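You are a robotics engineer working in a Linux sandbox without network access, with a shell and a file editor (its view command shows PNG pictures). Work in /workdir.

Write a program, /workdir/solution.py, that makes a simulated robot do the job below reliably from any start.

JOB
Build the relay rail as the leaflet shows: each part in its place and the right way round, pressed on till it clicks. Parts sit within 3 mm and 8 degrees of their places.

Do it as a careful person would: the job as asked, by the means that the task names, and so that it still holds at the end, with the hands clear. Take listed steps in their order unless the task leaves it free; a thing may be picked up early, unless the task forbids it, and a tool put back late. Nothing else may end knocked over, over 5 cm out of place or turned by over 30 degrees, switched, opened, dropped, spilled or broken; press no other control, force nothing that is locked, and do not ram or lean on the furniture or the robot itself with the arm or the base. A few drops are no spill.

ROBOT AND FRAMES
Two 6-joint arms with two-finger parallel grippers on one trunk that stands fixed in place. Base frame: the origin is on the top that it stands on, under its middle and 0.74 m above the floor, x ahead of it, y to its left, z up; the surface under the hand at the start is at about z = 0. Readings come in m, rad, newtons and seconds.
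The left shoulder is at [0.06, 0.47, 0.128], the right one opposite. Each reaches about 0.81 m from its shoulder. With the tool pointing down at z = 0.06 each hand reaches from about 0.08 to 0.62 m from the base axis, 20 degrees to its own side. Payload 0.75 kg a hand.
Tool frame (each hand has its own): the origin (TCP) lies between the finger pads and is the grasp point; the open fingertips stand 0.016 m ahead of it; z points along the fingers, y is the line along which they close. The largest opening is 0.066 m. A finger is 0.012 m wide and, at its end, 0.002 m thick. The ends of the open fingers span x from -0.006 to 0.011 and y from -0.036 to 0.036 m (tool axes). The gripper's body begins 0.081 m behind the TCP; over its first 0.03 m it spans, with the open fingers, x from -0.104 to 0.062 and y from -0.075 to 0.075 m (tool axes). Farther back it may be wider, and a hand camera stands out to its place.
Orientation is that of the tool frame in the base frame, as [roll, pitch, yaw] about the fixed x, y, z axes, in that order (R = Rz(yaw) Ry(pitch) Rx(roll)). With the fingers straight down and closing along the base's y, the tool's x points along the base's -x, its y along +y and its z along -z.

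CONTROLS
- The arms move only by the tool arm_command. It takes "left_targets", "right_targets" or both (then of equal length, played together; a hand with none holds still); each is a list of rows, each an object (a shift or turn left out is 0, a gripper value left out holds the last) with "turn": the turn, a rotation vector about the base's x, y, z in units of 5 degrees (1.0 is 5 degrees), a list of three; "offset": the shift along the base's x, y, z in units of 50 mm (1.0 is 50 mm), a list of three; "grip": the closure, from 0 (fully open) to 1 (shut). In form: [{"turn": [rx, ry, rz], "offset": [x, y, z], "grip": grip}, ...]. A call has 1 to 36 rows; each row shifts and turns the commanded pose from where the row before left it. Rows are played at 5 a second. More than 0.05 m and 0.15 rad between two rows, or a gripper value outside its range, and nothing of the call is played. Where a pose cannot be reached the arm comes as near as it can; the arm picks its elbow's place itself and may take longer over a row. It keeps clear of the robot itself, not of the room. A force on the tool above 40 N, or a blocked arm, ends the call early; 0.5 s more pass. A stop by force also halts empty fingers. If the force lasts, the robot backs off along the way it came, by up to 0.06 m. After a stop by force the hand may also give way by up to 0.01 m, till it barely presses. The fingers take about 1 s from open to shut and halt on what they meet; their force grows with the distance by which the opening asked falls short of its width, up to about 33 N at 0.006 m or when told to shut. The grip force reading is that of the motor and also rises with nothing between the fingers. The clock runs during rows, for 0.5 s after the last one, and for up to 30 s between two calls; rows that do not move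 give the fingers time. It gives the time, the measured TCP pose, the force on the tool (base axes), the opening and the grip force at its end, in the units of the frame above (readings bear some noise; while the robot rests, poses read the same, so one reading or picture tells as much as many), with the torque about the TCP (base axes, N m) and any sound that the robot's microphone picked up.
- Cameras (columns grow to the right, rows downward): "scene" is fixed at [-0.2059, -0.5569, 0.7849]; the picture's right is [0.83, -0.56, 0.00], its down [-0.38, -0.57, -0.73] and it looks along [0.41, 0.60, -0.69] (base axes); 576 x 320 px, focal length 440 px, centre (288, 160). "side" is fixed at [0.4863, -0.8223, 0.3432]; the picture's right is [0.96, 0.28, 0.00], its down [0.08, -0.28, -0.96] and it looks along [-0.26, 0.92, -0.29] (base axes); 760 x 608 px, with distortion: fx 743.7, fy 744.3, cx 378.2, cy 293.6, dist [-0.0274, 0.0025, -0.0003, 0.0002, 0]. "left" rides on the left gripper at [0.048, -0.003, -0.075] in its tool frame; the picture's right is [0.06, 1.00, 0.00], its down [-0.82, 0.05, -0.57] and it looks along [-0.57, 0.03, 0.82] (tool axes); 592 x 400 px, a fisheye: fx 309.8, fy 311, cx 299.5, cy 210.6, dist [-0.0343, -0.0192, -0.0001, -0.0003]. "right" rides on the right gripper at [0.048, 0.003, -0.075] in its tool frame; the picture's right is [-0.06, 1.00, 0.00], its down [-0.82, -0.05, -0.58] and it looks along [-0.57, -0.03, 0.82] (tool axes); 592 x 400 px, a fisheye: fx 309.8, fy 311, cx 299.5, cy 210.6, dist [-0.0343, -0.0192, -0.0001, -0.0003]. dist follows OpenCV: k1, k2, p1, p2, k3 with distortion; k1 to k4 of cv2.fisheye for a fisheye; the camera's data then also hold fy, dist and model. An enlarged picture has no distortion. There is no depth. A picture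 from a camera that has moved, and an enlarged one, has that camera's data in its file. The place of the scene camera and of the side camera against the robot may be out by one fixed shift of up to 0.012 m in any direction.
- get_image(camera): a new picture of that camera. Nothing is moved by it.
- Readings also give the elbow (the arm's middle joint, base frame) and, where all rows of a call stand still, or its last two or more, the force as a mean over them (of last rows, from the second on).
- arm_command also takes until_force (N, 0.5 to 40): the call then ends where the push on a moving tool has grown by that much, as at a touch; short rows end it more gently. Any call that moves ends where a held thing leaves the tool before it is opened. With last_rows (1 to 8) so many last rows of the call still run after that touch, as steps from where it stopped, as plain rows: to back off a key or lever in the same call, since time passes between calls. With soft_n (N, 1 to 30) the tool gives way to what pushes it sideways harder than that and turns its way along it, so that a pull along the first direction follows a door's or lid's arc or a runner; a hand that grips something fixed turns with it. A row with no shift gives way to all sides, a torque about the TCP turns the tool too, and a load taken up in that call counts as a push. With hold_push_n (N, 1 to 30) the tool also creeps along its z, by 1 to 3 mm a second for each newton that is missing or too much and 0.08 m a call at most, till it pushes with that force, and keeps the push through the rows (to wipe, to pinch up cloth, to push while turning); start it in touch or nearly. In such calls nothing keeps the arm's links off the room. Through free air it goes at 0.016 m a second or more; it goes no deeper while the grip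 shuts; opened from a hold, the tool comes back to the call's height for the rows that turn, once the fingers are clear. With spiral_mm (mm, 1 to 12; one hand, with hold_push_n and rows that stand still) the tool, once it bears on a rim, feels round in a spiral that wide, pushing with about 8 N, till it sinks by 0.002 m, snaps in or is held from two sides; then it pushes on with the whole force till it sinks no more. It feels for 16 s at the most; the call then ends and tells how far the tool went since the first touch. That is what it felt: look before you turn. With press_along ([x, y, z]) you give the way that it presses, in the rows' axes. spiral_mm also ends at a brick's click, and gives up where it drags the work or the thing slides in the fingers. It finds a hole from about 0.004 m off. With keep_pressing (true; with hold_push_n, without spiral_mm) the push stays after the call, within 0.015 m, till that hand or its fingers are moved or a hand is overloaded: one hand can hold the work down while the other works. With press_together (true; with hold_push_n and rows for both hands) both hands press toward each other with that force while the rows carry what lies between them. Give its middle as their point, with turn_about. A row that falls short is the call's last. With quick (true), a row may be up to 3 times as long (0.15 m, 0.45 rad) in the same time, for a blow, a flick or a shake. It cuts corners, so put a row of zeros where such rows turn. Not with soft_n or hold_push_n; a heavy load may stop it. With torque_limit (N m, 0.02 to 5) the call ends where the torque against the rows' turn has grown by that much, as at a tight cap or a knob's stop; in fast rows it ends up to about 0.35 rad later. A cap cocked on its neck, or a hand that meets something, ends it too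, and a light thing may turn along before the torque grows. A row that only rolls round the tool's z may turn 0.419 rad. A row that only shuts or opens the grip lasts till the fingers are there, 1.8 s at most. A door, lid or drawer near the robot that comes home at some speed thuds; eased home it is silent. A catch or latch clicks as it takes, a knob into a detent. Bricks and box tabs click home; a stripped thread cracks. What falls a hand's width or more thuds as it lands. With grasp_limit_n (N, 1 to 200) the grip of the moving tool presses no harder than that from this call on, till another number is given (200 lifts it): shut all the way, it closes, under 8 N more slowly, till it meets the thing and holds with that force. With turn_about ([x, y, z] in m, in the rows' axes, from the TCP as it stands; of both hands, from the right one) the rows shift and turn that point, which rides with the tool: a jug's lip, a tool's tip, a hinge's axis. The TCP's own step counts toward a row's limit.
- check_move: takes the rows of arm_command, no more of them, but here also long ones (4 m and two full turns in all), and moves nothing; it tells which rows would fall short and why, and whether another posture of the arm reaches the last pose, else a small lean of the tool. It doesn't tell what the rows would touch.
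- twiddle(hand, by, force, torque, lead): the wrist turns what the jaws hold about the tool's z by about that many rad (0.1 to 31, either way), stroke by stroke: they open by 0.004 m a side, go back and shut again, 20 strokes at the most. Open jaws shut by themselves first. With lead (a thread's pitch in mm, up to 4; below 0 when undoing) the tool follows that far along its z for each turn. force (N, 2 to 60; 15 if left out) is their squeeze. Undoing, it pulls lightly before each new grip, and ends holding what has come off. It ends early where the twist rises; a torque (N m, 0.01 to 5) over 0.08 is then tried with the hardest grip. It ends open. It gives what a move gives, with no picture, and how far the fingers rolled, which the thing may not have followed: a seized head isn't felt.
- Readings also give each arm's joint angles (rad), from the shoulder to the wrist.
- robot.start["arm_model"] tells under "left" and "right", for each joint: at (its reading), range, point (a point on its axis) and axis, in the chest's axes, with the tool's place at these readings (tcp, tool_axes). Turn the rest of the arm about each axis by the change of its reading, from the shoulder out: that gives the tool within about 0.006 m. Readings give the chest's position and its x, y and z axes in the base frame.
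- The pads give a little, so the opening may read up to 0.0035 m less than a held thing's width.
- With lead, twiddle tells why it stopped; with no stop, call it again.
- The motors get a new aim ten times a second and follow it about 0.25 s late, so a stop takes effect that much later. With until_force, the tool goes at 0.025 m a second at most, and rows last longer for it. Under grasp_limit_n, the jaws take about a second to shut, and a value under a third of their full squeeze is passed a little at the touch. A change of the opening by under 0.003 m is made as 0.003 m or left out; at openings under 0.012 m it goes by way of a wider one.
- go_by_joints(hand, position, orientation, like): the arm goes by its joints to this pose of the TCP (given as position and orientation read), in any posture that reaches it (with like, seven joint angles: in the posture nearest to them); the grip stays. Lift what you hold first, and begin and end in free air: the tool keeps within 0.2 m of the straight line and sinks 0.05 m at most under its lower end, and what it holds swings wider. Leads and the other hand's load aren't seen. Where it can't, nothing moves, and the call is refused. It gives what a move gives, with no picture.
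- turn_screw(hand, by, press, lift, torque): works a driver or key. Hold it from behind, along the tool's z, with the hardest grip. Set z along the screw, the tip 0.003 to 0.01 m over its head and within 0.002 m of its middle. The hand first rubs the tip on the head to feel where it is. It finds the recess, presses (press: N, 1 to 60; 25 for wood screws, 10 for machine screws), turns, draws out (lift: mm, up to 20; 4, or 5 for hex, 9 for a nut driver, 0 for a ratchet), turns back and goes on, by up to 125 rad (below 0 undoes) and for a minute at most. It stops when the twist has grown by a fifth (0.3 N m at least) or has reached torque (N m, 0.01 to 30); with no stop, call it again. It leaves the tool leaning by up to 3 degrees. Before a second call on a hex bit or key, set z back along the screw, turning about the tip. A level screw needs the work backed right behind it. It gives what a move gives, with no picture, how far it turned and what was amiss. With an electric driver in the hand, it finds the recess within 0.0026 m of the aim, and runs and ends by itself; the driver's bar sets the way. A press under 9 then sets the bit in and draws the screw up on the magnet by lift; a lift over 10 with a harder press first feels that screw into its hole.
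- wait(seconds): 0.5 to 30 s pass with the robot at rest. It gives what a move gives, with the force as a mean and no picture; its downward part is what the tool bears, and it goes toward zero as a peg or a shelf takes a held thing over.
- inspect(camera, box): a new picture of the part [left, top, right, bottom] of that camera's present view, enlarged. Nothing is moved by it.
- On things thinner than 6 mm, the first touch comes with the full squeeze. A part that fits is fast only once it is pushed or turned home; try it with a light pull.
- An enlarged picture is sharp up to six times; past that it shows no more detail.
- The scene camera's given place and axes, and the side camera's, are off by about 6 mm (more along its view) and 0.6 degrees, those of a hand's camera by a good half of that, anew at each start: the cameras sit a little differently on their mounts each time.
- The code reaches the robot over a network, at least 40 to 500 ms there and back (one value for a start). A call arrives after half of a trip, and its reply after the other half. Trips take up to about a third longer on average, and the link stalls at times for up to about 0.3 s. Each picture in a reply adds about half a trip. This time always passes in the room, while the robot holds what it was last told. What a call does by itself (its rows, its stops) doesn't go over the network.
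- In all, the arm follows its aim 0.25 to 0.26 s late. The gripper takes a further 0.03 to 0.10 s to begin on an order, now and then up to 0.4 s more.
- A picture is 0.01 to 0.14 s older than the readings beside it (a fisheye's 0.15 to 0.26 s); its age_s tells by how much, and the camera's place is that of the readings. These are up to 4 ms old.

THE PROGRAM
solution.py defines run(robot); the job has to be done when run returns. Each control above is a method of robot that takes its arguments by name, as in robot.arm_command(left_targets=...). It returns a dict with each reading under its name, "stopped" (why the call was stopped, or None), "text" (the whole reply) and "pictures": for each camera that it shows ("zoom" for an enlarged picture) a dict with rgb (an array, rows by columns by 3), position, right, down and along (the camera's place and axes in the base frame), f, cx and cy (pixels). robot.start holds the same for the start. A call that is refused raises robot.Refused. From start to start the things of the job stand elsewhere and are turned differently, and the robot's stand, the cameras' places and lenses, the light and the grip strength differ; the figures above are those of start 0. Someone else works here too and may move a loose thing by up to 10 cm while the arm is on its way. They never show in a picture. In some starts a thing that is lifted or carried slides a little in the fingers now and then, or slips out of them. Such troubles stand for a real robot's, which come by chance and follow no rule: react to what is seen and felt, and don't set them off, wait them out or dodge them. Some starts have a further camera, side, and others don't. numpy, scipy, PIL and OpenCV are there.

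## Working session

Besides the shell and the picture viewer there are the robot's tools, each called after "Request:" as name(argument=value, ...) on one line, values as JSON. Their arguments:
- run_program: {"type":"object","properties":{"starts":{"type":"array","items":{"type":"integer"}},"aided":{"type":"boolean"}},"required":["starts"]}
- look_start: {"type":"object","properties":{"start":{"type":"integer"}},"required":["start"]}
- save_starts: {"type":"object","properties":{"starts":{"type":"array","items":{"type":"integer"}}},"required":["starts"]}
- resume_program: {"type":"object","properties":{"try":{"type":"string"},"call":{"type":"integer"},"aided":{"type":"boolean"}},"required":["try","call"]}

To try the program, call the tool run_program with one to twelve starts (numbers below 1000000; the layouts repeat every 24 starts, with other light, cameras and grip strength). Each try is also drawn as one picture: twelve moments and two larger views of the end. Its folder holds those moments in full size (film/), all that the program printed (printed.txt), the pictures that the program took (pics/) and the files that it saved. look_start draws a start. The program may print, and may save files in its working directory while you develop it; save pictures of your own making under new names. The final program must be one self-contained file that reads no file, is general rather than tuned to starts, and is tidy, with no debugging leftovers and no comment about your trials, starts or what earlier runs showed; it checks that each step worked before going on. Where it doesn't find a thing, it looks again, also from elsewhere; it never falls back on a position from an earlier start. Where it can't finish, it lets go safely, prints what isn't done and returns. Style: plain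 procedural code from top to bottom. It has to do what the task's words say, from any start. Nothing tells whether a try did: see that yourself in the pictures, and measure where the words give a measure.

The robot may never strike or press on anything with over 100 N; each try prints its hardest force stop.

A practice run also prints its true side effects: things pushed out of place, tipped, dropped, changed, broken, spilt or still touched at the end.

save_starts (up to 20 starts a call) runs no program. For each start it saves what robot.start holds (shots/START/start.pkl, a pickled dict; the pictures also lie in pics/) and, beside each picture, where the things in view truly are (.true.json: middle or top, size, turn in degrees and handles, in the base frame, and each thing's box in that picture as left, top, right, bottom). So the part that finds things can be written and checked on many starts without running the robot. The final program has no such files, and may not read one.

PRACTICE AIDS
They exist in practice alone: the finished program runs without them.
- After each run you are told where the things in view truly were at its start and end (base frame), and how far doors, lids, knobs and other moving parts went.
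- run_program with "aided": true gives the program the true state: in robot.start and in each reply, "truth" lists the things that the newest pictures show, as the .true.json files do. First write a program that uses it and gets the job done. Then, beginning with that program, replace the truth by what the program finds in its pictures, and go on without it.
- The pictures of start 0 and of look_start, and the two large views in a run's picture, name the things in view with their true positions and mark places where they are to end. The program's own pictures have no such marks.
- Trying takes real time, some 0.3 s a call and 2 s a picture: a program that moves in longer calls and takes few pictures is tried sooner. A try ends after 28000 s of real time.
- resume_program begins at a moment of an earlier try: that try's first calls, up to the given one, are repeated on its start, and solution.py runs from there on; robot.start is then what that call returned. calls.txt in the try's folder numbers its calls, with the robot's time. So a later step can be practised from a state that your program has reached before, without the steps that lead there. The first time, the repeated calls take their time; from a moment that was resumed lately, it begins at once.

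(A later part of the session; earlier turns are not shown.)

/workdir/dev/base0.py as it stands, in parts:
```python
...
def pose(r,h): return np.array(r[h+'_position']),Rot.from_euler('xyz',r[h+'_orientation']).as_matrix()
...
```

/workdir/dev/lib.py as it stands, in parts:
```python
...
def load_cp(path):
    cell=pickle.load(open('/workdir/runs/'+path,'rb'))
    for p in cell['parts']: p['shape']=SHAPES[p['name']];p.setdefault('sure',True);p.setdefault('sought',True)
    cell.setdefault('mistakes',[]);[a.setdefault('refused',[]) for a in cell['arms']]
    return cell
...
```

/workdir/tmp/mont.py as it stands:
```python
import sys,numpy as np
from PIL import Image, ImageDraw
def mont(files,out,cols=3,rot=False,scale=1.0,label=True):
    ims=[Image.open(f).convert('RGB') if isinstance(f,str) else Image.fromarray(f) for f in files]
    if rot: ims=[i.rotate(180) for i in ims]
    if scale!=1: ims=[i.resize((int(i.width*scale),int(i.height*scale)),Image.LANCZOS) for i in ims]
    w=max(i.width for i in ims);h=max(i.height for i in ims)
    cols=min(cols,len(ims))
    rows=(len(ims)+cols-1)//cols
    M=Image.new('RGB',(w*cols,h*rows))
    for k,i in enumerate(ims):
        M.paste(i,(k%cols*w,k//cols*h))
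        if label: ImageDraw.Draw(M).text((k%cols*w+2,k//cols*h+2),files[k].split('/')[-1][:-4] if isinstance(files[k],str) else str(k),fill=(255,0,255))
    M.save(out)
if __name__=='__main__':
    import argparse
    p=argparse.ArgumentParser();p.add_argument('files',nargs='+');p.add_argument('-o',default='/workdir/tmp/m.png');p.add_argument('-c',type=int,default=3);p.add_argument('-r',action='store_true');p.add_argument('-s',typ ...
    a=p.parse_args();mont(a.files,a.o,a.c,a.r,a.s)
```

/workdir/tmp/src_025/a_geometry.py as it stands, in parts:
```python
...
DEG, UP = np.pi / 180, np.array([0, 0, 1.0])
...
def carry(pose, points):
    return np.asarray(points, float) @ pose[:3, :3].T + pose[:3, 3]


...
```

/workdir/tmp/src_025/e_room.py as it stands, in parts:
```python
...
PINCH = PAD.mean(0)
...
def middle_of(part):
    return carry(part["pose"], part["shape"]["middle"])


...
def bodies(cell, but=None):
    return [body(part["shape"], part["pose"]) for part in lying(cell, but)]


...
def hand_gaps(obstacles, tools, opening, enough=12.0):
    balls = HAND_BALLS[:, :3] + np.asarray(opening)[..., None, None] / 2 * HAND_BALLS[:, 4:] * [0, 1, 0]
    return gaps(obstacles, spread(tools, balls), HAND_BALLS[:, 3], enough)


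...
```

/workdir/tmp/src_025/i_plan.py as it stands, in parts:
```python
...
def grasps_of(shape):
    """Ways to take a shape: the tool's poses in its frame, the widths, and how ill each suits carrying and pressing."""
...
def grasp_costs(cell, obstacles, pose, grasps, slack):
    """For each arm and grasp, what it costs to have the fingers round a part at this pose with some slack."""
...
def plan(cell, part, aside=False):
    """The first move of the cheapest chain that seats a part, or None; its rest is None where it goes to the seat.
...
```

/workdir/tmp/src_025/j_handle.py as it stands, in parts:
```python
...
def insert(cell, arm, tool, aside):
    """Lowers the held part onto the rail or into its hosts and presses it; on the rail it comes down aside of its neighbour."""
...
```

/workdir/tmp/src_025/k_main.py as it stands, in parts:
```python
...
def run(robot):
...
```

Request:
run_program(starts=[55,32,33,34,35,36,91])

```text
start 55: the program ran to its end; ended at 2021 s after 1290 calls; force stops 0; side effects: none; picture: runs/025_start55/film.png
truly, at the start (base frame, m): end stop middle [0.192, 0.344, 0.021], turned -59.0 degrees; earth terminal middle [0.102, -0.017, 0.008], turned -173.0 degrees; neutral terminal middle [0.296, 0.24, 0.008], turned 130.0 degrees; line terminal middle [0.21, 0.251, 0.008], turned -108.0 degrees; line terminal middle [0.052, 0.108, 0.008], turned -23.0 degrees; fuse terminal middle [0.396, 0.275, 0.009], turned 72.0 degrees; rail power supply middle [0.254, -0.237, 0.018], turned -82.0 degrees; rail socket middle [0.217, -0.352, 0.016], turned 21.0 degrees; rail socket middle [0.415, -0.332, 0.016], turned -37.0 degrees; rail socket middle [0.078, -0.123, 0.01], turned 78.0 degrees; end stop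 middle [0.364, 0.356, 0.021], turned -90.0 degrees; terminal bridge middle [0.126, 0.103, 0.005], turned 70.0 degrees; fuse carrier middle [0.31, -0.001, 0.008], turned -85.0 degrees; lamp module middle [0.317, -0.321, 0.005], turned 61.0 degrees; lamp module middle [0.277, 0.349, 0.005], turned 69.0 degrees; lamp module middle [0.121, 0.163, 0.005], turned 42.0 degrees
truly, at the end (base frame, m): end stop middle [0.225, -0.124, 0.032], turned 89.0 degrees; earth terminal middle [0.225, 0.111, 0.039], turned -90.0 degrees; neutral terminal middle [0.225, 0.094, 0.039], turned -90.0 degrees; line terminal middle [0.225, 0.062, 0.039], turned -90.0 degrees; line terminal middle [0.225, 0.078, 0.039], turned -90.0 degrees; fuse terminal middle [0.225, 0.044, 0.034], turned 90.0 degrees; rail power supply middle [0.225, 0.009, 0.041], turned -90.0 degrees; rail socket middle [0.225, -0.036, 0.027], turned -90.0 degrees; rail socket middle [0.225, -0.077, 0.027], turned -90.0 degrees; rail socket middle [0.225, -0.109, 0.027], turned -90.0 degrees; end stop middle [0.225, 0.124, 0.032], turned 90.0 degrees; terminal bridge middle [0.225, 0.07, 0.069], turned 90.0 degrees; fuse carrier middle [0.225, 0.044, 0.065], turned -90.0 degrees; lamp module middle [0.206, -0.035, 0.049], turned -90.0 degrees; lamp module middle [0.206, -0.077, 0.049], turned 90.0 degrees; lamp module middle [0.205, -0.108, 0.049], turned 90.0 degrees
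All parts are mounted.
real 1643 cpu 137 MB 425

start 32: the program ran to its end; ended at 2213 s after 1314 calls; force stops 0; side effects: none; picture: runs/025_start32/film.png
truly, at the start (base frame, m): end stop middle [0.237, 0.348, 0.021], turned -116.0 degrees; earth terminal middle [0.359, 0.489, 0.008], turned -127.0 degrees; neutral terminal middle [0.438, 0.348, 0.008], turned -4.0 degrees; line terminal middle [0.259, 0.458, 0.008], turned 48.0 degrees; line terminal middle [0.142, 0.313, 0.008], turned 15.0 degrees; fuse terminal middle [0.077, 0.135, 0.009], turned -2.0 degrees; rail power supply middle [0.134, 0.03, 0.018], turned -153.0 degrees; rail socket middle [0.267, -0.189, 0.016], turned -162.0 degrees; rail socket middle [0.167, -0.221, 0.016], turned 137.0 degrees; rail socket middle [0.11, -0.06, 0.01], turned 91.0 degrees; end stop middle [0.348, 0.326, 0.021], turned -93.0 degrees; terminal bridge middle [0.359, 0.379, 0.005], turned -3.0 degrees; fuse carrier middle [0.225, 0.285, 0.008], turned -77.0 degrees; lamp module middle [0.361, -0.102, 0.005], turned -171.0 degrees; lamp module middle [0.438, 0.071, 0.005], turned -177.0 degrees; lamp module middle [0.249, -0.045, 0.013], turned -179.0 degrees
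truly, at the end (base frame, m): end stop middle [0.275, -0.074, 0.032], turned -91.0 degrees; earth terminal middle [0.275, 0.161, 0.039], turned -90.0 degrees; neutral terminal middle [0.275, 0.144, 0.039], turned -90.0 degrees; line terminal middle [0.275, 0.112, 0.039], turned -90.0 degrees; line terminal middle [0.275, 0.128, 0.039], turned 90.0 degrees; fuse terminal middle [0.275, 0.094, 0.034], turned -90.0 degrees; rail power supply middle [0.275, 0.059, 0.041], turned -90.0 degrees; rail socket middle [0.275, 0.014, 0.027], turned -90.0 degrees; rail socket middle [0.275, -0.027, 0.027], turned -90.0 degrees; rail socket middle [0.275, -0.059, 0.027], turned -90.0 degrees; end stop middle [0.275, 0.174, 0.032], turned 91.0 degrees; terminal bridge middle [0.275, 0.12, 0.069], turned -90.0 degrees; fuse carrier middle [0.275, 0.094, 0.064], turned 90.0 degrees; lamp module middle [0.255, 0.014, 0.049], turned 90.0 degrees; lamp module middle [0.256, -0.026, 0.049], turned 89.0 degrees; lamp module middle [0.255, -0.059, 0.049], turned 89.0 degrees
All parts are mounted.
real 1710 cpu 157 MB 433

start 33: the program ran to its end; ended at 2674 s after 1302 calls; force stops 0; side effects: none; picture: runs/025_start33/film.png
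truly, at the start (base frame, m): end stop middle [0.208, 0.238, 0.021], turned -85.0 degrees; earth terminal middle [0.416, 0.251, 0.008], turned 12.0 degrees; neutral terminal middle [0.37, 0.439, 0.008], turned 90.0 degrees; line terminal middle [0.106, 0.038, 0.008], turned -151.0 degrees; line terminal middle [0.197, 0.376, 0.008], turned 8.0 degrees; fuse terminal middle [0.327, 0.206, 0.009], turned 6.0 degrees; rail power supply middle [0.104, -0.298, 0.018], turned -48.0 degrees; rail socket middle [0.385, -0.331, 0.016], turned -94.0 degrees; rail socket middle [0.144, -0.158, 0.016], turned 19.0 degrees; rail socket middle [0.263, -0.226, 0.01], turned 80.0 degrees; end stop middle [0.296, 0.35, 0.021], turned -103.0 degrees; terminal bridge middle [0.547, 0.315, 0.005], turned -94.0 degrees; fuse carrier middle [0.178, 0.188, 0.008], turned 0.0 degrees; lamp module middle [0.447, 0.008, 0.005], turned -114.0 degrees; lamp module middle [0.149, -0.046, 0.005], turned -145.0 degrees; lamp module middle [0.117, 0.174, 0.005], turned 27.0 degrees
truly, at the end (base frame, m): end stop middle [0.275, -0.124, 0.032], turned 90.0 degrees; earth terminal middle [0.275, 0.111, 0.039], turned 90.0 degrees; neutral terminal middle [0.275, 0.094, 0.039], turned -90.0 degrees; line terminal middle [0.275, 0.078, 0.039], turned -90.0 degrees; line terminal middle [0.275, 0.062, 0.039], turned -90.0 degrees; fuse terminal middle [0.275, 0.044, 0.034], turned 90.0 degrees; rail power supply middle [0.275, 0.009, 0.041], turned -90.0 degrees; rail socket middle [0.275, -0.036, 0.027], turned -90.0 degrees; rail socket middle [0.275, -0.077, 0.027], turned -90.0 degrees; rail socket middle [0.275, -0.109, 0.027], turned -90.0 degrees; end stop middle [0.275, 0.124, 0.032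], turned -91.0 degrees; terminal bridge middle [0.275, 0.07, 0.069], turned 90.0 degrees; fuse carrier middle [0.275, 0.044, 0.064], turned 90.0 degrees; lamp module middle [0.255, -0.036, 0.049], turned 89.0 degrees; lamp module middle [0.255, -0.077, 0.049], turned 90.0 degrees; lamp module middle [0.255, -0.108, 0.049], turned 90.0 degrees
All parts are mounted.
real 1966 cpu 176 MB 442

start 34: the program ran to its end; ended at 3644 s after 2032 calls; force stops 0; side effects: none; picture: runs/025_start34/film.png
truly, at the start (base frame, m): end stop middle [0.132, 0.297, 0.021], turned -125.0 degrees; earth terminal middle [0.335, 0.265, 0.008], turned 176.0 degrees; neutral terminal middle [0.058, 0.132, 0.008], turned -33.0 degrees; line terminal middle [0.348, 0.434, 0.008], turned 12.0 degrees; line terminal middle [0.433, 0.262, 0.008], turned -82.0 degrees; fuse terminal middle [0.123, 0.229, 0.009], turned -4.0 degrees; rail power supply middle [0.107, -0.052, 0.018], turned 18.0 degrees; rail socket middle [0.388, -0.319, 0.016], turned -140.0 degrees; rail socket middle [0.042, -0.242, 0.016], turned 175.0 degrees; rail socket middle [0.271, -0.293, 0.01], turned 63.0 degrees; end stop middle [0.393, 0.345, 0.021], turned -107.0 degrees; terminal bridge middle [0.29, 0.188, 0.005], turned -154.0 degrees; fuse carrier middle [0.225, -0.032, 0.016], turned 122.0 degrees; lamp module middle [0.44, 0.046, 0.005], turned 2.0 degrees; lamp module middle [0.426, -0.245, 0.005], turned 56.0 degrees; lamp module middle [0.301, 0.015, 0.013], turned -179.0 degrees
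truly, at the end (base frame, m): end stop middle [0.275, 0.124, 0.032], turned 90.0 degrees; earth terminal middle [0.275, 0.111, 0.039], turned 90.0 degrees; neutral terminal middle [0.275, 0.095, 0.039], turned -90.0 degrees; line terminal middle [0.275, 0.062, 0.039], turned 90.0 degrees; line terminal middle [0.275, 0.078, 0.039], turned -90.0 degrees; fuse terminal middle [0.275, 0.044, 0.034], turned 90.0 degrees; rail power supply middle [0.275, 0.009, 0.041], turned -90.0 degrees; rail socket middle [0.275, -0.036, 0.027], turned -90.0 degrees; rail socket middle [0.275, -0.077, 0.027], turned -90.0 degrees; rail socket middle [0.275, -0.109, 0.027], turned -90.0 degrees; end stop middle [0.275, -0.124, 0.032], turned 90.0 degrees; terminal bridge middle [0.275, 0.07, 0.069], turned 90.0 degrees; fuse carrier middle [0.275, 0.044, 0.064], turned 90.0 degrees; lamp module middle [0.255, -0.036, 0.05], turned 89.0 degrees; lamp module middle [0.256, -0.076, 0.049], turned 90.0 degrees; lamp module middle [0.256, -0.109, 0.049], turned 91.0 degrees
All parts are mounted.
real 2691 cpu 229 MB 433

start 35: the program ran to its end; ended at 2307 s after 1235 calls; force stops 0; side effects: none; picture: runs/025_start35/film.png
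truly, at the start (base frame, m): end stop middle [0.192, 0.211, 0.021], turned -106.0 degrees; earth terminal middle [0.278, 0.22, 0.008], turned -47.0 degrees; neutral terminal middle [0.119, 0.315, 0.008], turned -116.0 degrees; line terminal middle [0.132, 0.113, 0.008], turned 137.0 degrees; line terminal middle [0.359, 0.427, 0.008], turned 8.0 degrees; fuse terminal middle [0.266, 0.334, 0.009], turned -89.0 degrees; rail power supply middle [0.094, -0.112, 0.018], turned 32.0 degrees; rail socket middle [0.427, -0.293, 0.016], turned 28.0 degrees; rail socket middle [0.273, -0.311, 0.016], turned 90.0 degrees; rail socket middle [0.15, -0.233, 0.01], turned 156.0 degrees; end stop middle [0.221, 0.388, 0.021], turned -111.0 degrees; terminal bridge middle [0.362, 0.023, 0.005], turned -154.0 degrees; fuse carrier middle [0.236, 0.101, 0.016], turned 58.0 degrees; lamp module middle [0.369, 0.122, 0.005], turned -3.0 degrees; lamp module middle [0.449, 0.333, 0.005], turned 106.0 degrees; lamp module middle [0.272, -0.052, 0.014], turned -4.0 degrees
truly, at the end (base frame, m): end stop middle [0.275, -0.124, 0.032], turned 90.0 degrees; earth terminal middle [0.275, 0.111, 0.039], turned -90.0 degrees; neutral terminal middle [0.275, 0.095, 0.039], turned -90.0 degrees; line terminal middle [0.275, 0.062, 0.039], turned 90.0 degrees; line terminal middle [0.275, 0.078, 0.039], turned 90.0 degrees; fuse terminal middle [0.275, 0.044, 0.034], turned 90.0 degrees; rail power supply middle [0.275, 0.009, 0.041], turned -90.0 degrees; rail socket middle [0.275, -0.036, 0.027], turned -90.0 degrees; rail socket middle [0.275, -0.077, 0.027], turned -90.0 degrees; rail socket middle [0.275, -0.109, 0.027], turned -90.0 degrees; end stop middle [0.275, 0.124, 0.032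], turned 90.0 degrees; terminal bridge middle [0.275, 0.07, 0.069], turned -90.0 degrees; fuse carrier middle [0.275, 0.045, 0.065], turned -90.0 degrees; lamp module middle [0.256, -0.036, 0.049], turned 89.0 degrees; lamp module middle [0.255, -0.076, 0.049], turned 90.0 degrees; lamp module middle [0.256, -0.109, 0.049], turned 90.0 degrees
All parts are mounted.
real 1775 cpu 147 MB 432

start 36: the program ran to its end; ended at 2098 s after 1171 calls; force stops 0; side effects: none; picture: runs/025_start36/film.png
truly, at the start (base frame, m): end stop middle [0.219, 0.312, 0.021], turned -74.0 degrees; earth terminal middle [0.52, 0.315, 0.008], turned 131.0 degrees; neutral terminal middle [0.141, 0.119, 0.008], turned 168.0 degrees; line terminal middle [0.336, 0.225, 0.008], turned 4.0 degrees; line terminal middle [0.338, 0.406, 0.008], turned -168.0 degrees; fuse terminal middle [0.105, 0.309, 0.009], turned -87.0 degrees; rail power supply middle [0.543, -0.321, 0.018], turned 107.0 degrees; rail socket middle [0.086, -0.267, 0.016], turned 15.0 degrees; rail socket middle [0.141, -0.066, 0.016], turned 8.0 degrees; rail socket middle [0.239, -0.308, 0.01], turned 175.0 degrees; end stop middle [0.344, 0.308, 0.021], turned -71.0 degrees; terminal bridge middle [0.245, 0.204, 0.005], turned 22.0 degrees; fuse carrier middle [0.415, 0.285, 0.008], turned -171.0 degrees; lamp module middle [0.454, -0.288, 0.005], turned -55.0 degrees; lamp module middle [0.156, 0.026, 0.005], turned 111.0 degrees; lamp module middle [0.147, 0.234, 0.005], turned 87.0 degrees
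truly, at the end (base frame, m): end stop middle [0.275, -0.124, 0.032], turned 90.0 degrees; earth terminal middle [0.275, 0.111, 0.039], turned 90.0 degrees; neutral terminal middle [0.275, 0.094, 0.039], turned -90.0 degrees; line terminal middle [0.275, 0.078, 0.039], turned -90.0 degrees; line terminal middle [0.275, 0.062, 0.039], turned -90.0 degrees; fuse terminal middle [0.275, 0.044, 0.034], turned 90.0 degrees; rail power supply middle [0.275, 0.009, 0.041], turned -89.0 degrees; rail socket middle [0.275, -0.036, 0.027], turned -90.0 degrees; rail socket middle [0.275, -0.077, 0.027], turned -90.0 degrees; rail socket middle [0.275, -0.109, 0.027], turned -91.0 degrees; end stop middle [0.275, 0.124, 0.032], turned -90.0 degrees; terminal bridge middle [0.275, 0.07, 0.069], turned 90.0 degrees; fuse carrier middle [0.275, 0.044, 0.064], turned 90.0 degrees; lamp module middle [0.256, -0.036, 0.049], turned 90.0 degrees; lamp module middle [0.256, -0.077, 0.049], turned 90.0 degrees; lamp module middle [0.255, -0.109, 0.049], turned 89.0 degrees
All parts are mounted.
real 1644 cpu 133 MB 434

start 91: the program ran to its end; ended at 2115 s after 1201 calls; force stops 0; side effects: none; picture: runs/025_start91/film.png
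truly, at the start (base frame, m): end stop middle [0.271, 0.45, 0.021], turned -93.0 degrees; earth terminal middle [0.446, 0.437, 0.008], turned 173.0 degrees; neutral terminal middle [0.437, 0.541, 0.008], turned 174.0 degrees; line terminal middle [0.135, 0.266, 0.008], turned 66.0 degrees; line terminal middle [0.34, 0.329, 0.008], turned -11.0 degrees; fuse terminal middle [0.269, 0.555, 0.009], turned 82.0 degrees; rail power supply middle [0.179, 0.075, 0.018], turned -172.0 degrees; rail socket middle [0.397, -0.235, 0.016], turned 44.0 degrees; rail socket middle [0.232, -0.148, 0.016], turned -6.0 degrees; rail socket middle [0.107, -0.026, 0.01], turned -56.0 degrees; end stop middle [0.277, 0.483, 0.021], turned -87.0 degrees; terminal bridge middle [0.148, 0.362, 0.005], turned -52.0 degrees; fuse carrier middle [0.347, 0.533, 0.008], turned 101.0 degrees; lamp module middle [0.277, -0.016, 0.014], turned -162.0 degrees; lamp module middle [0.347, 0.132, 0.009], turned -146.0 degrees; lamp module middle [0.431, 0.352, 0.005], turned 72.0 degrees
truly, at the end (base frame, m): end stop middle [0.275, -0.024, 0.032], turned 90.0 degrees; earth terminal middle [0.275, 0.211, 0.039], turned -90.0 degrees; neutral terminal middle [0.275, 0.194, 0.039], turned -90.0 degrees; line terminal middle [0.275, 0.178, 0.039], turned -90.0 degrees; line terminal middle [0.275, 0.162, 0.039], turned -90.0 degrees; fuse terminal middle [0.275, 0.144, 0.034], turned -90.0 degrees; rail power supply middle [0.275, 0.109, 0.041], turned -90.0 degrees; rail socket middle [0.275, 0.064, 0.027], turned -90.0 degrees; rail socket middle [0.275, 0.023, 0.027], turned -90.0 degrees; rail socket middle [0.275, -0.009, 0.027], turned -90.0 degrees; end stop middle [0.275, 0.224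, 0.032], turned 90.0 degrees; terminal bridge middle [0.275, 0.17, 0.069], turned 90.0 degrees; fuse carrier middle [0.275, 0.144, 0.065], turned 90.0 degrees; lamp module middle [0.256, 0.064, 0.049], turned 90.0 degrees; lamp module middle [0.255, 0.023, 0.049], turned 90.0 degrees; lamp module middle [0.256, -0.009, 0.049], turned 90.0 degrees
All parts are mounted.
real 1683 cpu 161 MB 431
```

```bash
cd /workdir && cat > dev/odd.py <<'E'
"""odd.py RUN : only the parts whose handling was not plain"""
import sys,subprocess,re
for l in subprocess.run(['python','/workdir/dev/sum.py']+sys.argv[1:],capture_output=True,text=True).stdout.split('\n'):
    if l.startswith('=='): print(l);continue
    items=l.split(' | ')
    print(' | '.join(i for i in items if not re.fullmatch(r'(survey@\d+|((DOUBT\S* )?\w\w@\d+:\w-?\d+[TA] ){0,2}(DOUBT\S* )?\w\w@\d+:\w-?\d+M m f(\d|1\d|2[0-7]) ok\.[4-9]\d*)',i)))
E
python dev/odd.py 025
```

```text
== 025_start32
lt@249:L21T REFUSED lt@280:L0M m f21 ok.47 | ft@367:L22T MISS(0.0/44.0) LOST-ft ft@395:L22T ft@420:L0M m f15 ok.62 | DOUBT wr@463:R31A ps@486:L23T ps@523:R10M m f30 ok.7 | yl@613:L39A MISS(19.5/15.0) cr@631:R21A DOUBT yl@663:L40A MISS(19.5/15.0) yl@682:L41A MISS(19.5/15.0) yl@700:L40A MISS(19.5/15.0) yl@719:L39A MISS(19.5/15.0) yl@742:L42A bs@772:R-1M m f12 ok.76 | yl@1114:L6M m*2 f15 ok.85 | end@1312 2203s
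== 025_start33
et@151:NONE ft@158:L21A et@182:NONE wr@189:L29A et@214:NONE fc@221:L24A et@247:L26T et@271:L7M m f18 ok.7 | DOUBT LOST-bs lt@391:L30T lt@425:R10M m f18 ok.57 | nr cr@684:R21A DOUBT bs@722:R-1M m f21 ok.77 | es@792:L8M m*2 nr es@823:R1M m f9 ok.74 | wr@1215:R28T wr@1245:R12M m*2 f27 ok.46 | end@1299 2662s
== 025_start34
yl@365:R38A MISS(19.4/15.0) yl@380:R38A MISS(19.4/15.0) yl@401:R41A MISS(19.4/15.0) DOUBT yl@429:R38A MISS(19.4/15.0) yl@447:L36A MISS(19.4/15.0) yl@467:R38A MISS(19.4/15.0) ft@485:L20T ft@506:L0M m f18 ok.64 | fc@546:L24A ps@571:R12M m*4 ps@653:R-2M m nr*3 m*3 ps@742:R-3M m nr*2 m nr m*2 ps@821:L-5M m*4 ps@899:R-7M m*4 ps@980:L-9M m*4 ps@1058:R-5M m*4 DOUBT LOST-yl ps@1148:R-7M m*4 ps@1232:L-7M m ok.25 | PUSH-ps BAD.54 ps@1285:R-8M m*4 ps@1364:R-2M m*2 f18 ok.64 | es@1562:L9M m nr es@1585:R3M m f9 ok.73 | LOST-yl yl@1808:L46T yl@1843:R16M m f15 ok.8 | end@2030 3633s
== 025_start35
fc@822:R16M m*2 f21 ok.75 | gl@946:L17M m*3 f18 ok.72 | end@1233 2298s
== 025_start36
wr@504:R29A oor REFUSED nr ks@532:R-1M m f12 ok.63 | nr bs@574:R-1M m f15 ok.76 | end@1169 2088s
== 025_start55
lt@362:L21T lt@386:L0M m*2 f15 ok.28 | es@712:L9M oor m f6 ok.64 | gl@923:L26M m*2 f15 ok.64 | yl@984:L29T nr yl@1009:R12M m f18 ok.79 | end@1288 2010s
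== 025_start91
wr@532:R29A DOUBT ks@563:R0M m*2 f12 ok.6 | rl@613:L53A MISS(21.5/30.0) rl@633:L46A bs@658:R-1M m f15 ok.72 | REFUSED br@773:L59T br@803:L24M m f9 ok.71 | end@1199 2106s
```

```bash
cd /workdir && cat dev/sheet.py; cat > dev/ends.py <<'E'
"""ends.py RUN : last two examine views of each start"""
import sys,glob,subprocess
f=[x for d in sorted(glob.glob('/workdir/runs/'+sys.argv[1]+'*')) for x in sorted(glob.glob(d+'/v*done*.jpg'))[-2:]]
print([x.split('/')[-2] for x in f[::2]])
subprocess.run(['python','/workdir/dev/sheet.py','4','330']+f)
E
python dev/ends.py 025
```

```text
import sys,glob,cv2,numpy as np
fs=[f for g in sys.argv[3:] for f in sorted(glob.glob(g))];n=int(sys.argv[1]);s=int(sys.argv[2]);ims=[]
for f in fs:
    im=cv2.resize(cv2.imread(f),(s,s),interpolation=cv2.INTER_AREA);cv2.putText(im,f.split('/')[-1][:-4],(3,13),0,.42,(0,255,255),1);ims.append(im)
ims+=[ims[0]*0]*(-len(ims)%n)
cv2.imwrite('/workdir/tmp/m.png',np.vstack([np.hstack(ims[i:i+n]) for i in range(0,len(ims),n)]))
['025_start32', '025_start33', '025_start34', '025_start35', '025_start36', '025_start55', '025_start91']
```

View /workdir/tmp/m.png

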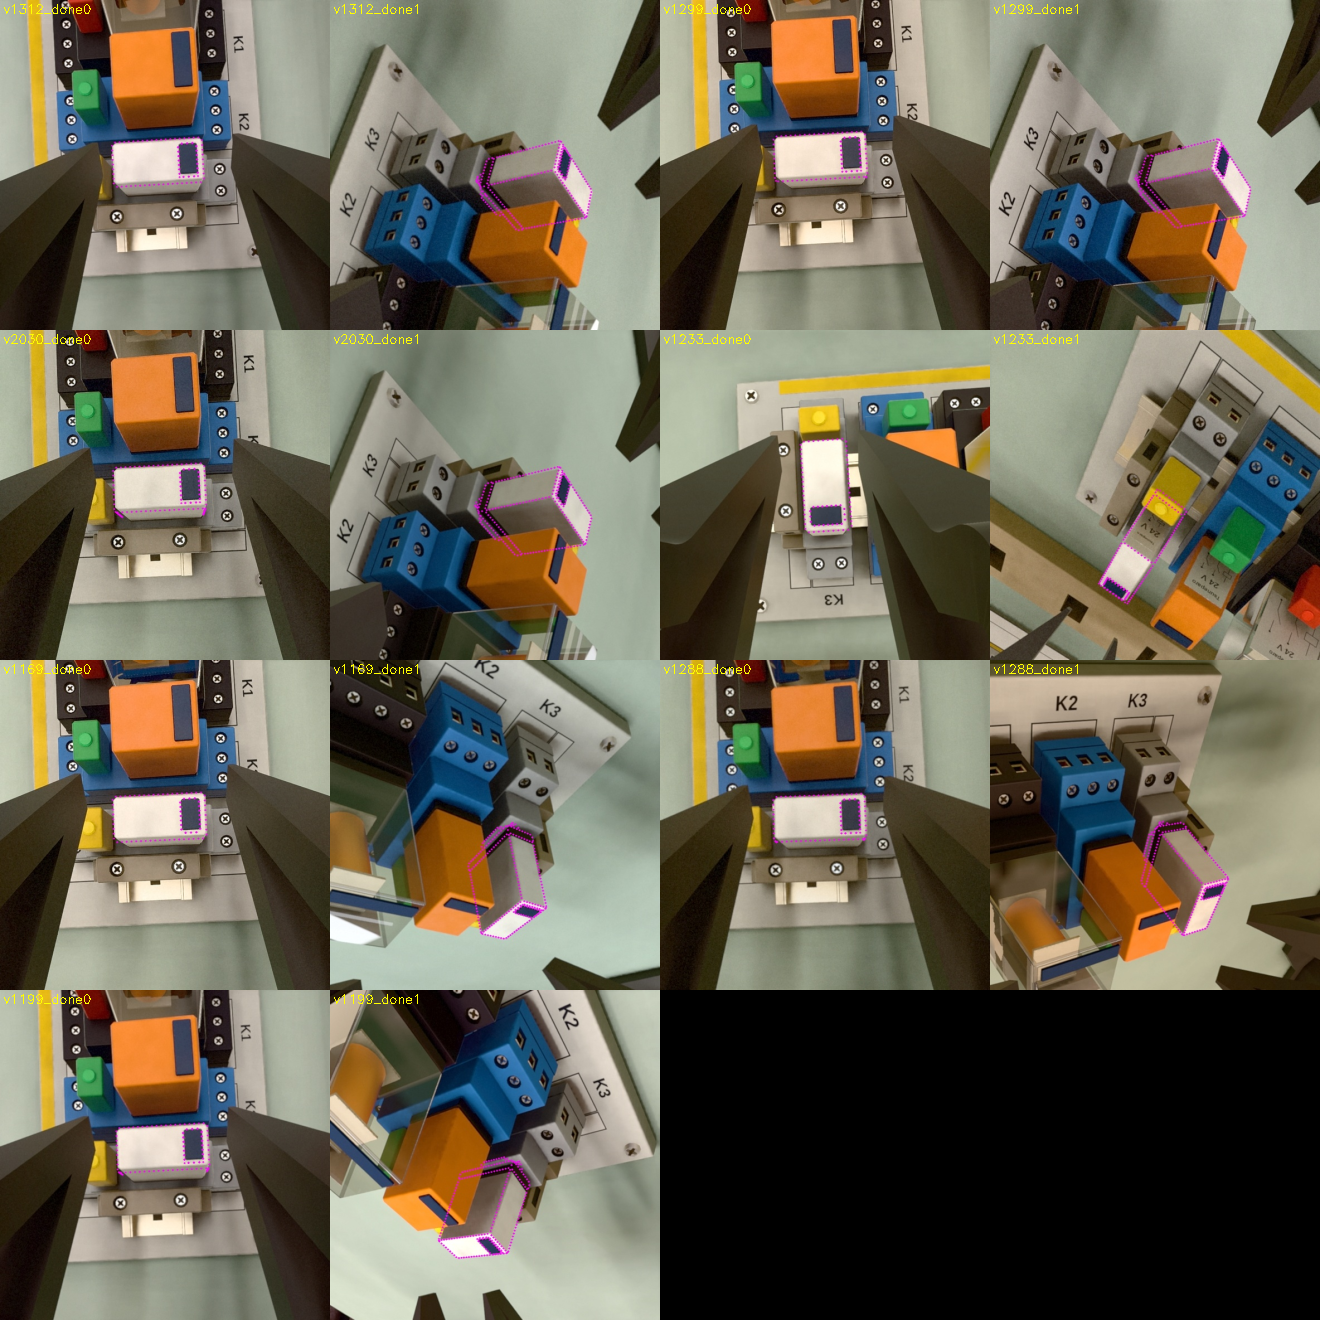

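```bash
cd /workdir && cat dev/lg.sh; dev/lg.sh 025_start34 355 400 . | cut -c1-200 | head -40; ls runs/025_start34/v03[5-9]* runs/025_start32/v06[01]* runs/025_start32/v07[3-5]*; python dev/sheet.py 4 330 'runs/025_start34/v036[0-9]*' 'runs/025_start34/v045[0-2]*take*' 'runs/025_start32/v061*' 'runs/025_start32/v074*take*'
```

```text
#!/bin/bash
# lg.sh RUN FROM TO [regex]
awk -v a=$2 -v b=$3 '{n=substr($1,2)+0; if(n>=a&&n<=b)print}' /workdir/runs/$1/log.txt | grep -E "${4:-.}" | sed -E 's/array//g; s/^\[([0-9]+) [0-9]+\]/\1/; s/ +/ /g; s/\[ /[/g' | cut -c1-140 | tr '\n' ';'; echo
355 register 0.61 [-0.1 0.1 -1.3 -0.1 0.1 0. ];356 register 0.71 [-0.4 0.1 -0. 0. -0. 0.1];356 refit line terminal 0.51 [0.1 0.1 0. -0.1 0.6 -0. ];356 refit line terminal 0.51 [0.1 0.1 -3.9 -0. 0.6 -0
runs/025_start32/v0604_done0.jpg
runs/025_start32/v0604_done1.jpg
runs/025_start32/v0613_measure0.jpg
runs/025_start32/v0613_measure1.jpg
runs/025_start32/v0615_take.jpg
runs/025_start32/v0742_measure0.jpg
runs/025_start32/v0742_measure1.jpg
runs/025_start32/v0742_measure2.jpg
runs/025_start32/v0745_take.jpg
runs/025_start32/v0753_hold0.jpg
runs/025_start34/v0356_done0.jpg
runs/025_start34/v0356_done1.jpg
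runs/025_start34/v0365_measure0.jpg
runs/025_start34/v0365_measure1.jpg
runs/025_start34/v0367_take.jpg
runs/025_start34/v0380_measure0.jpg
runs/025_start34/v0380_measure1.jpg
runs/025_start34/v0382_take.jpg
```

View /workdir/tmp/m.png

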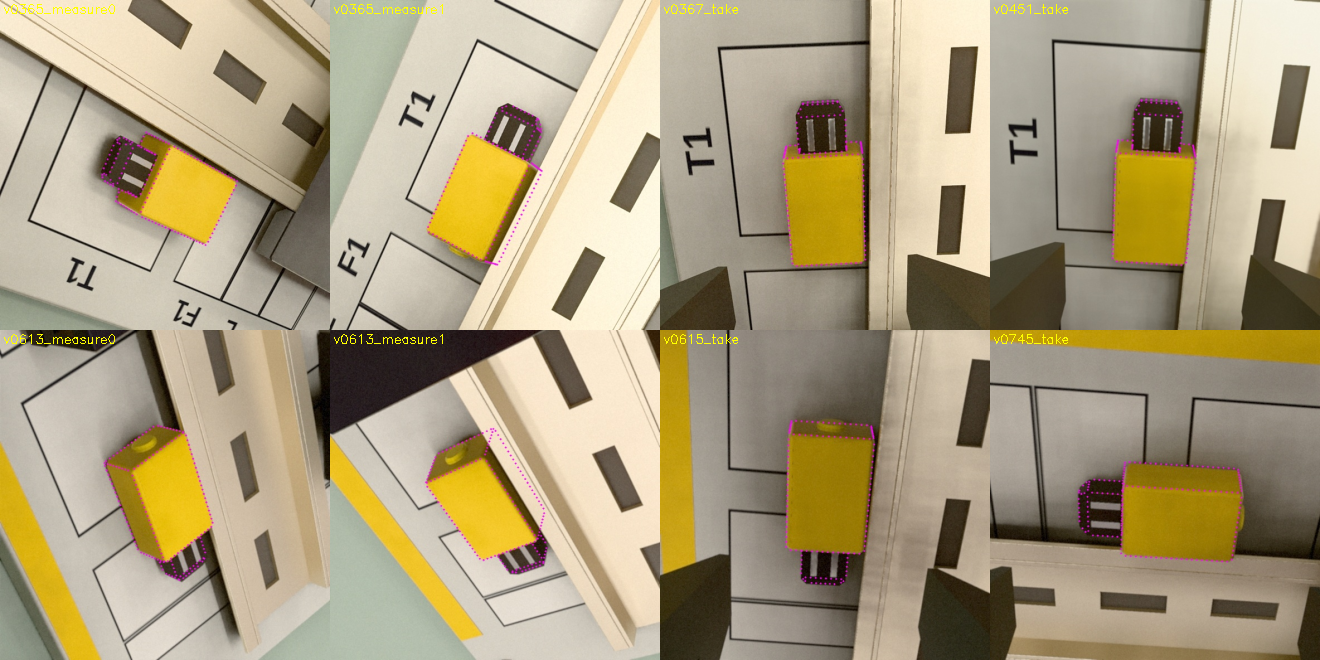

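```bash
cd /workdir && sed -i "s/| cut -c1-140 | tr '\\\\n' ';'; echo/| cut -c1-140 | tr '\\\\n' ';'; echo/" dev/lg.sh; dev/lg.sh 025_start33 792 826 'PLAN|take|mount|hold|steer|down|press|route|REPLY|measure'; dev/lg.sh 025_start33 1245 1299 'PLAN|take|mount|hold|steer|down|press|route|REPLY'; python dev/sheet.py 4 330 'runs/025_start33/v0151*' 'runs/025_start33/v0247*1*' 'runs/025_start33/v0823*0.jpg' 'runs/025_start91/v0613*' 'runs/025_start91/v06[13]*take*'
```

```text
792 measure end stop 0.7 [-0. -0.2 0.1 0.3 0. -0.3] gap [-0.39] [0. -0. 1.];792 PLAN end stop 1 ('left', 8, True, ([1.35, 0. , 35.1 ]), ([0.34, 0. , -0.94]));795 steer 0 [0. -0.6 -0. ];796 steer 1 [1.1 -0.4 1. ];797 steer 2 [0.1 0.2 -0.3];798 take [-0.12 -0.22 -0.31] width 40.0 38.9;799 mount cost 5.06;803 hold 0.72 [1.2 -0.2 -5.6 0. -2.6 -0.1];804 steer 0 [-0.8 -0.2 1.3];805 steer 1 [-0.9 -0.1 -4.9];807 mount cost 7.74;807 no route left [-1.19 0.98 0.48 -0.08 1.45 -2.75] [-1.19 1.12 0.2 -0.08 1.57 -2.77];809 hold 0.43 [2.6 4.4 -4.1 10.2 -5.9 0. ];810 steer 0 [-1.3 0.9 -1. ];811 steer 1 [0.5 0.4 0.1];812 steer 2 [0.5 -0.1 0.5];823 measure end stop 0.74 [-3.9 -6.2 -0.9 0.1 0.1 0.4] gap [-1.44] [-0. -0. 1.];823 PLAN end stop 2 ('right', 1, True, ([0., 0., 40.]), ([0., -0., -1.]));
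1245 PLAN white relay 3 ('right', 12, True, ([2.47, 0. , 34.36]), ([-0.64, 0. , -0.77]));1250 steer 0 [-1.5 0.3 0.8];1251 steer 1 [0.8 0.2 0.3];1252 steer 2 [0.4 -0.2 -1.2];1253 steer 3 [0.1 0.2 -0.4];1254 take [-0.43 -0.01 0.2 ] width 30.0 29.0;1255 mount cost 8.68;1261 hold 0.45 [2.3 0.7 -0.4 0.1 -1.5 0.2];1262 steer 0 [-0.3 0.3 0.9];1263 steer 1 [0.5 -0.4 0.4];1264 steer 2 [-0.2 0.4 -0.1];1265 down [-0.9 0.9 7.2 -0.1 0.3 -0.2];1266 down [-1.6 1.5 7.1 -0.1 0.7 -0.8];1267 press 3 [-1.1 1.1 7.1 -0.2 0.5 -0.3] [-1.2, -1.6, 3.6];1268 press 6 [-0.8 1.1 7.1 -0.1 0.4 -0.6] [6.8, 6.4, 1.2];1269 press 9 [-0.8 1.3 7.1 -0.2 0.6 -0.4] [-1.1, -3.1, 11.3];1272 mount cost 12.43;1276 hold 0.44 [0.1 -0.2 1.2 -0.3 1.2 0.2];1277 steer 0 [-1.6 0.9 1.2];1278 steer 1 [0.8 -0.9 -0.8];1279 steer 2 [1. -1.1 -2.5];1280 steer 3 [1. -0.8 -2.4];1281 steer 4 [0.9 -0.9 -2.4];1282 steer 5 [0.8 0.2 0.5];1283 steer 6 [0.1 0.8 1.2];1284 down [-0.7 1. 8.4 0.3 0.4 -0. ];1285 down [-0.4 1.3 6.7 0.4 0.7 -0.1];1286 press 3 [-0.4 1.3 6.7 0.3 0.7 -0.2] [-3.4, -6.7, 4.8];1287 press 6 [-0.4 1.2 6.4 0.3 0.7 -0. ] [-5.2, -4.9, 6.4];1288 press 9 [-0.6 0.9 5.8 0.3 0.3 0.2] [-3.7, -3.4, 5.1];1289 press 12 [-0.7 0.6 4.9 0.3 0.1 -0.1] [-2.3, -0.7, 10.1];1290 press 15 [-0.8 0.6 4.6 0.5 0.1 0.1] [3.5, 3.6, 14.6];1291 press 18 [-0.5 0.5 4.3 0.5 0.1 0.3] [3.3, 4.6, 16.7];1292 press 21 [-0.2 0.7 3.1 0.4 -0.1 0. ] [1.6, 2.8, 17.5];1293 press 24 [-0. 0.3 1.3 0.4 -0.2 0.4] [0.7, 3.6, 19.7];1294 REPLY None ['heard: snap'];1294 press 27 [-0.2 0.1 0.3 0.6 -0.3 0.5] [2.3, 1.0, 24.4];
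```

View /workdir/tmp/m.png

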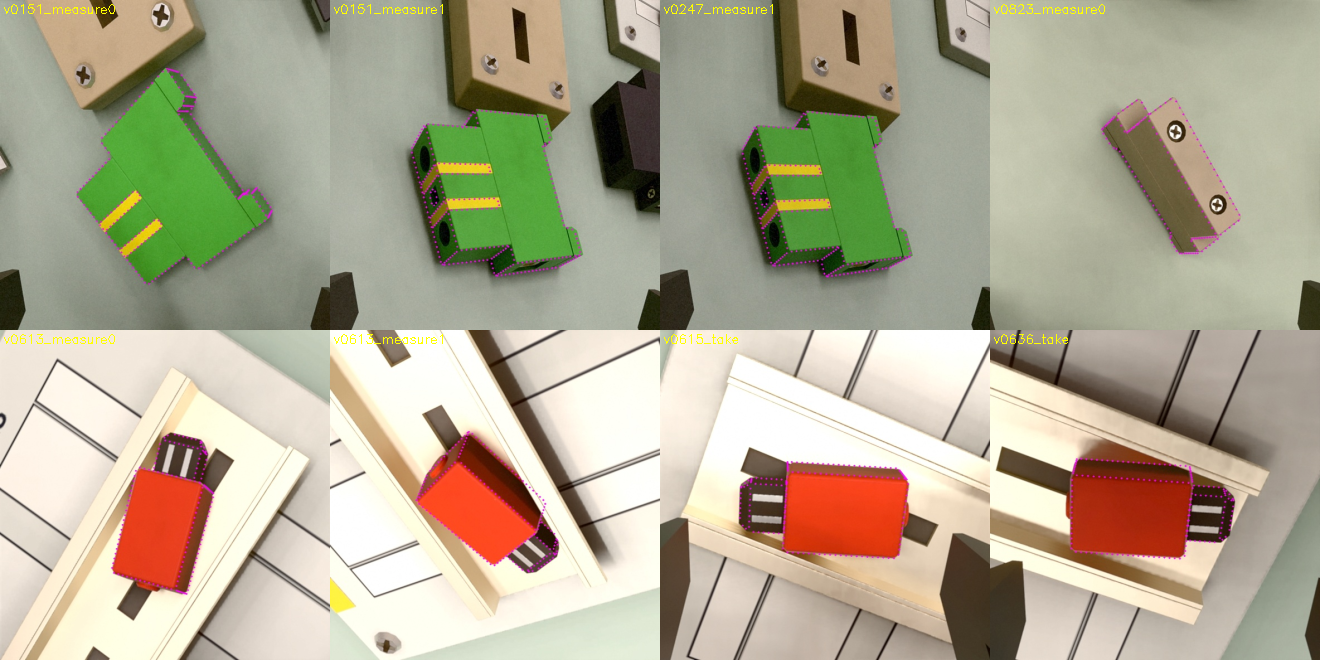

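```bash
cd /workdir && ls runs/025_start33/cp[12]??.pkl; cat > tmp/b33.py <<'E'
import sys;sys.path.insert(0,'dev')
from lib import *
for f in sorted(glob.glob('runs/025_start33/cp[12]??.pkl'))[1:5]:
    c=load_cp(f[5:]);p=c['parts'][1];G=grasps_of(p['shape']);ob=c['fixtures']+bodies(c,p)
    t=np.array([grasp_costs(c,ob,p['pose'],G,s) for s in(14,7)]).min(0);k=t.argmin()
    m=plan(c,p);print(f,middle_of(p),p['pose'][2,:3],(t<1e4).sum(),t.min(),carry(G['tools'][k%len(G['tools'])],PINCH),m and m['cost'])
a=c['arms'][0];T=p['pose']@G['tools'];k=np.flatnonzero(T[:,2,2]<-.4);T=T[k]
for i,o in enumerate(ob):
    g=hand_gaps([o],T+0,G['widths'][k]+7,4);g0=hand_gaps([],T,G['widths'][k]+7,4)
    if (g<g0-.1).any(): print(i,o['low'],(g<np.minimum(g0,0)-.1).sum(),len(g))
E
python tmp/b33.py
```

```text
runs/025_start33/cp109.pkl
runs/025_start33/cp142.pkl
runs/025_start33/cp175.pkl
runs/025_start33/cp204.pkl
runs/025_start33/cp237.pkl
runs/025_start33/cp261.pkl
runs/025_start33/cp142.pkl [-251.61  141.      7.02] [1. 0. 0.] 93 3.4210054788985644e-09 [ 0.  0. 45.] None
runs/025_start33/cp175.pkl [-251.21  140.71    7.29] [ 1.   -0.01 -0.  ] 93 5.284037166353173e-05 [ 0.  0. 45.] None
runs/025_start33/cp204.pkl [-251.31  140.91    7.49] [ 1. -0. -0.] 93 3.055413159247511e-05 [ 0.  0. 45.] None
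runs/025_start33/cp237.pkl [-251.3   140.88    7.34] [ 1. -0. -0.] 93 2.0832927120073563e-05 [ 0.  0. 45.] 25.920020687857747
2 [-212.  200.   -1.] 105 218
27 [-331.47  257.29   -1.23] 4 218
```

```bash
cd /workdir && cat > tmp/b33.py <<'E'
import sys;sys.path.insert(0,'dev')
import lib
from lib import *
c=load_cp('025_start33/cp175.pkl');p=c['parts'][1];old=lib.grasp_costs;L=[]
def g(cell,ob,pose,G,s):
    r=old(cell,ob,pose,G,s);L.append(np.r_[pose[:2,3],np.arctan2(pose[1,1],pose[0,1])/DEG,pose[2,2],(r<1e4).sum()].round().astype(int).tolist());return r
lib.grasp_costs=g
t=time.time();m=plan(c,p);print(time.time()-t,m and m['cost'],len(L),L[:70])
E
python tmp/b33.py
```

```text
4.790489673614502 None 64 [[-245, 113, 12, 0, 93], [-245, 113, 12, 0, 93], [-111, 0, 90, 1, 828], [-111, 0, -90, 1, 828], [-216, 46, -150, 1, 686], [-216, 46, -120, 1, 650], [-216, 46, -90, 1, 796], [-216, 46, 30, 1, 686], [-216, 46, 60, 1, 650], [-216, 46, 0, 1, 811], [92, -212, -60, 1, 998], [92, -212, -30, 1, 854], [92, -212, -150, 1, 869], [92, -212, -120, 1, 782], [-124, -212, 180, 1, 479], [-124, -212, -150, 1, 865], [-124, -212, -30, 1, 864], [-124, -212, 0, 1, 479], [-124, -212, 30, 1, 865], [-326, 108, 90, 1, 795], [-326, 108, -120, 1, 523], [-326, 108, -90, 1, 795], [-326, 108, 30, 1, 813], [-326, 108, 60, 1, 523], [-114, -116, 180, 1, 810], [-114, -116, -150, 1, 895], [-114, -116, -120, 1, 1153], [-114, -116, 0, 1, 810], [-114, -116, 30, 1, 895], [-114, -116, -30, 1, 1131], [-208, 8, -150, 1, 626], [-208, 8, -120, 1, 777], [-208, 8, 30, 1, 626], [-208, 8, 60, 1, 777], [-208, 8, 0, 1, 860], [-124, -212, 150, 1, 864], [-208, 8, -90, 1, 859], [194, -206, -120, 1, 919], [-362, 152, 90, 1, 693], [-362, 152, -120, 1, 648], [-362, 152, -90, 1, 693], [-362, 152, -60, 1, 773], [-362, 152, 30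, 1, 761], [-362, 152, 60, 1, 648], [-326, 108, -60, 1, 813], [194, -206, -60, 1, 787], [-394, 10, -120, 1, 590], [-394, 10, 60, 1, 590], [-394, 10, 90, 1, 555], [-260, 110, -120, 1, 474], [-260, 110, -90, 1, 770], [-260, 110, 30, 1, 815], [-260, 110, 60, 1, 474], [-394, 10, -90, 1, 555], [-506, 154, 90, 1, 346], [-506, 154, -90, 1, 346], [-506, 154, -60, 1, 474], [-506, 154, 60, 1, 432], [-506, 154, 120, 1, 474], [-260, 110, 0, 1, 783], [-298, -62, -150, 1, 414], [-298, -62, 60, 1, 524], [-124, -212, -120, 1, 951], [-298, -62, 30, 1, 414]]
```

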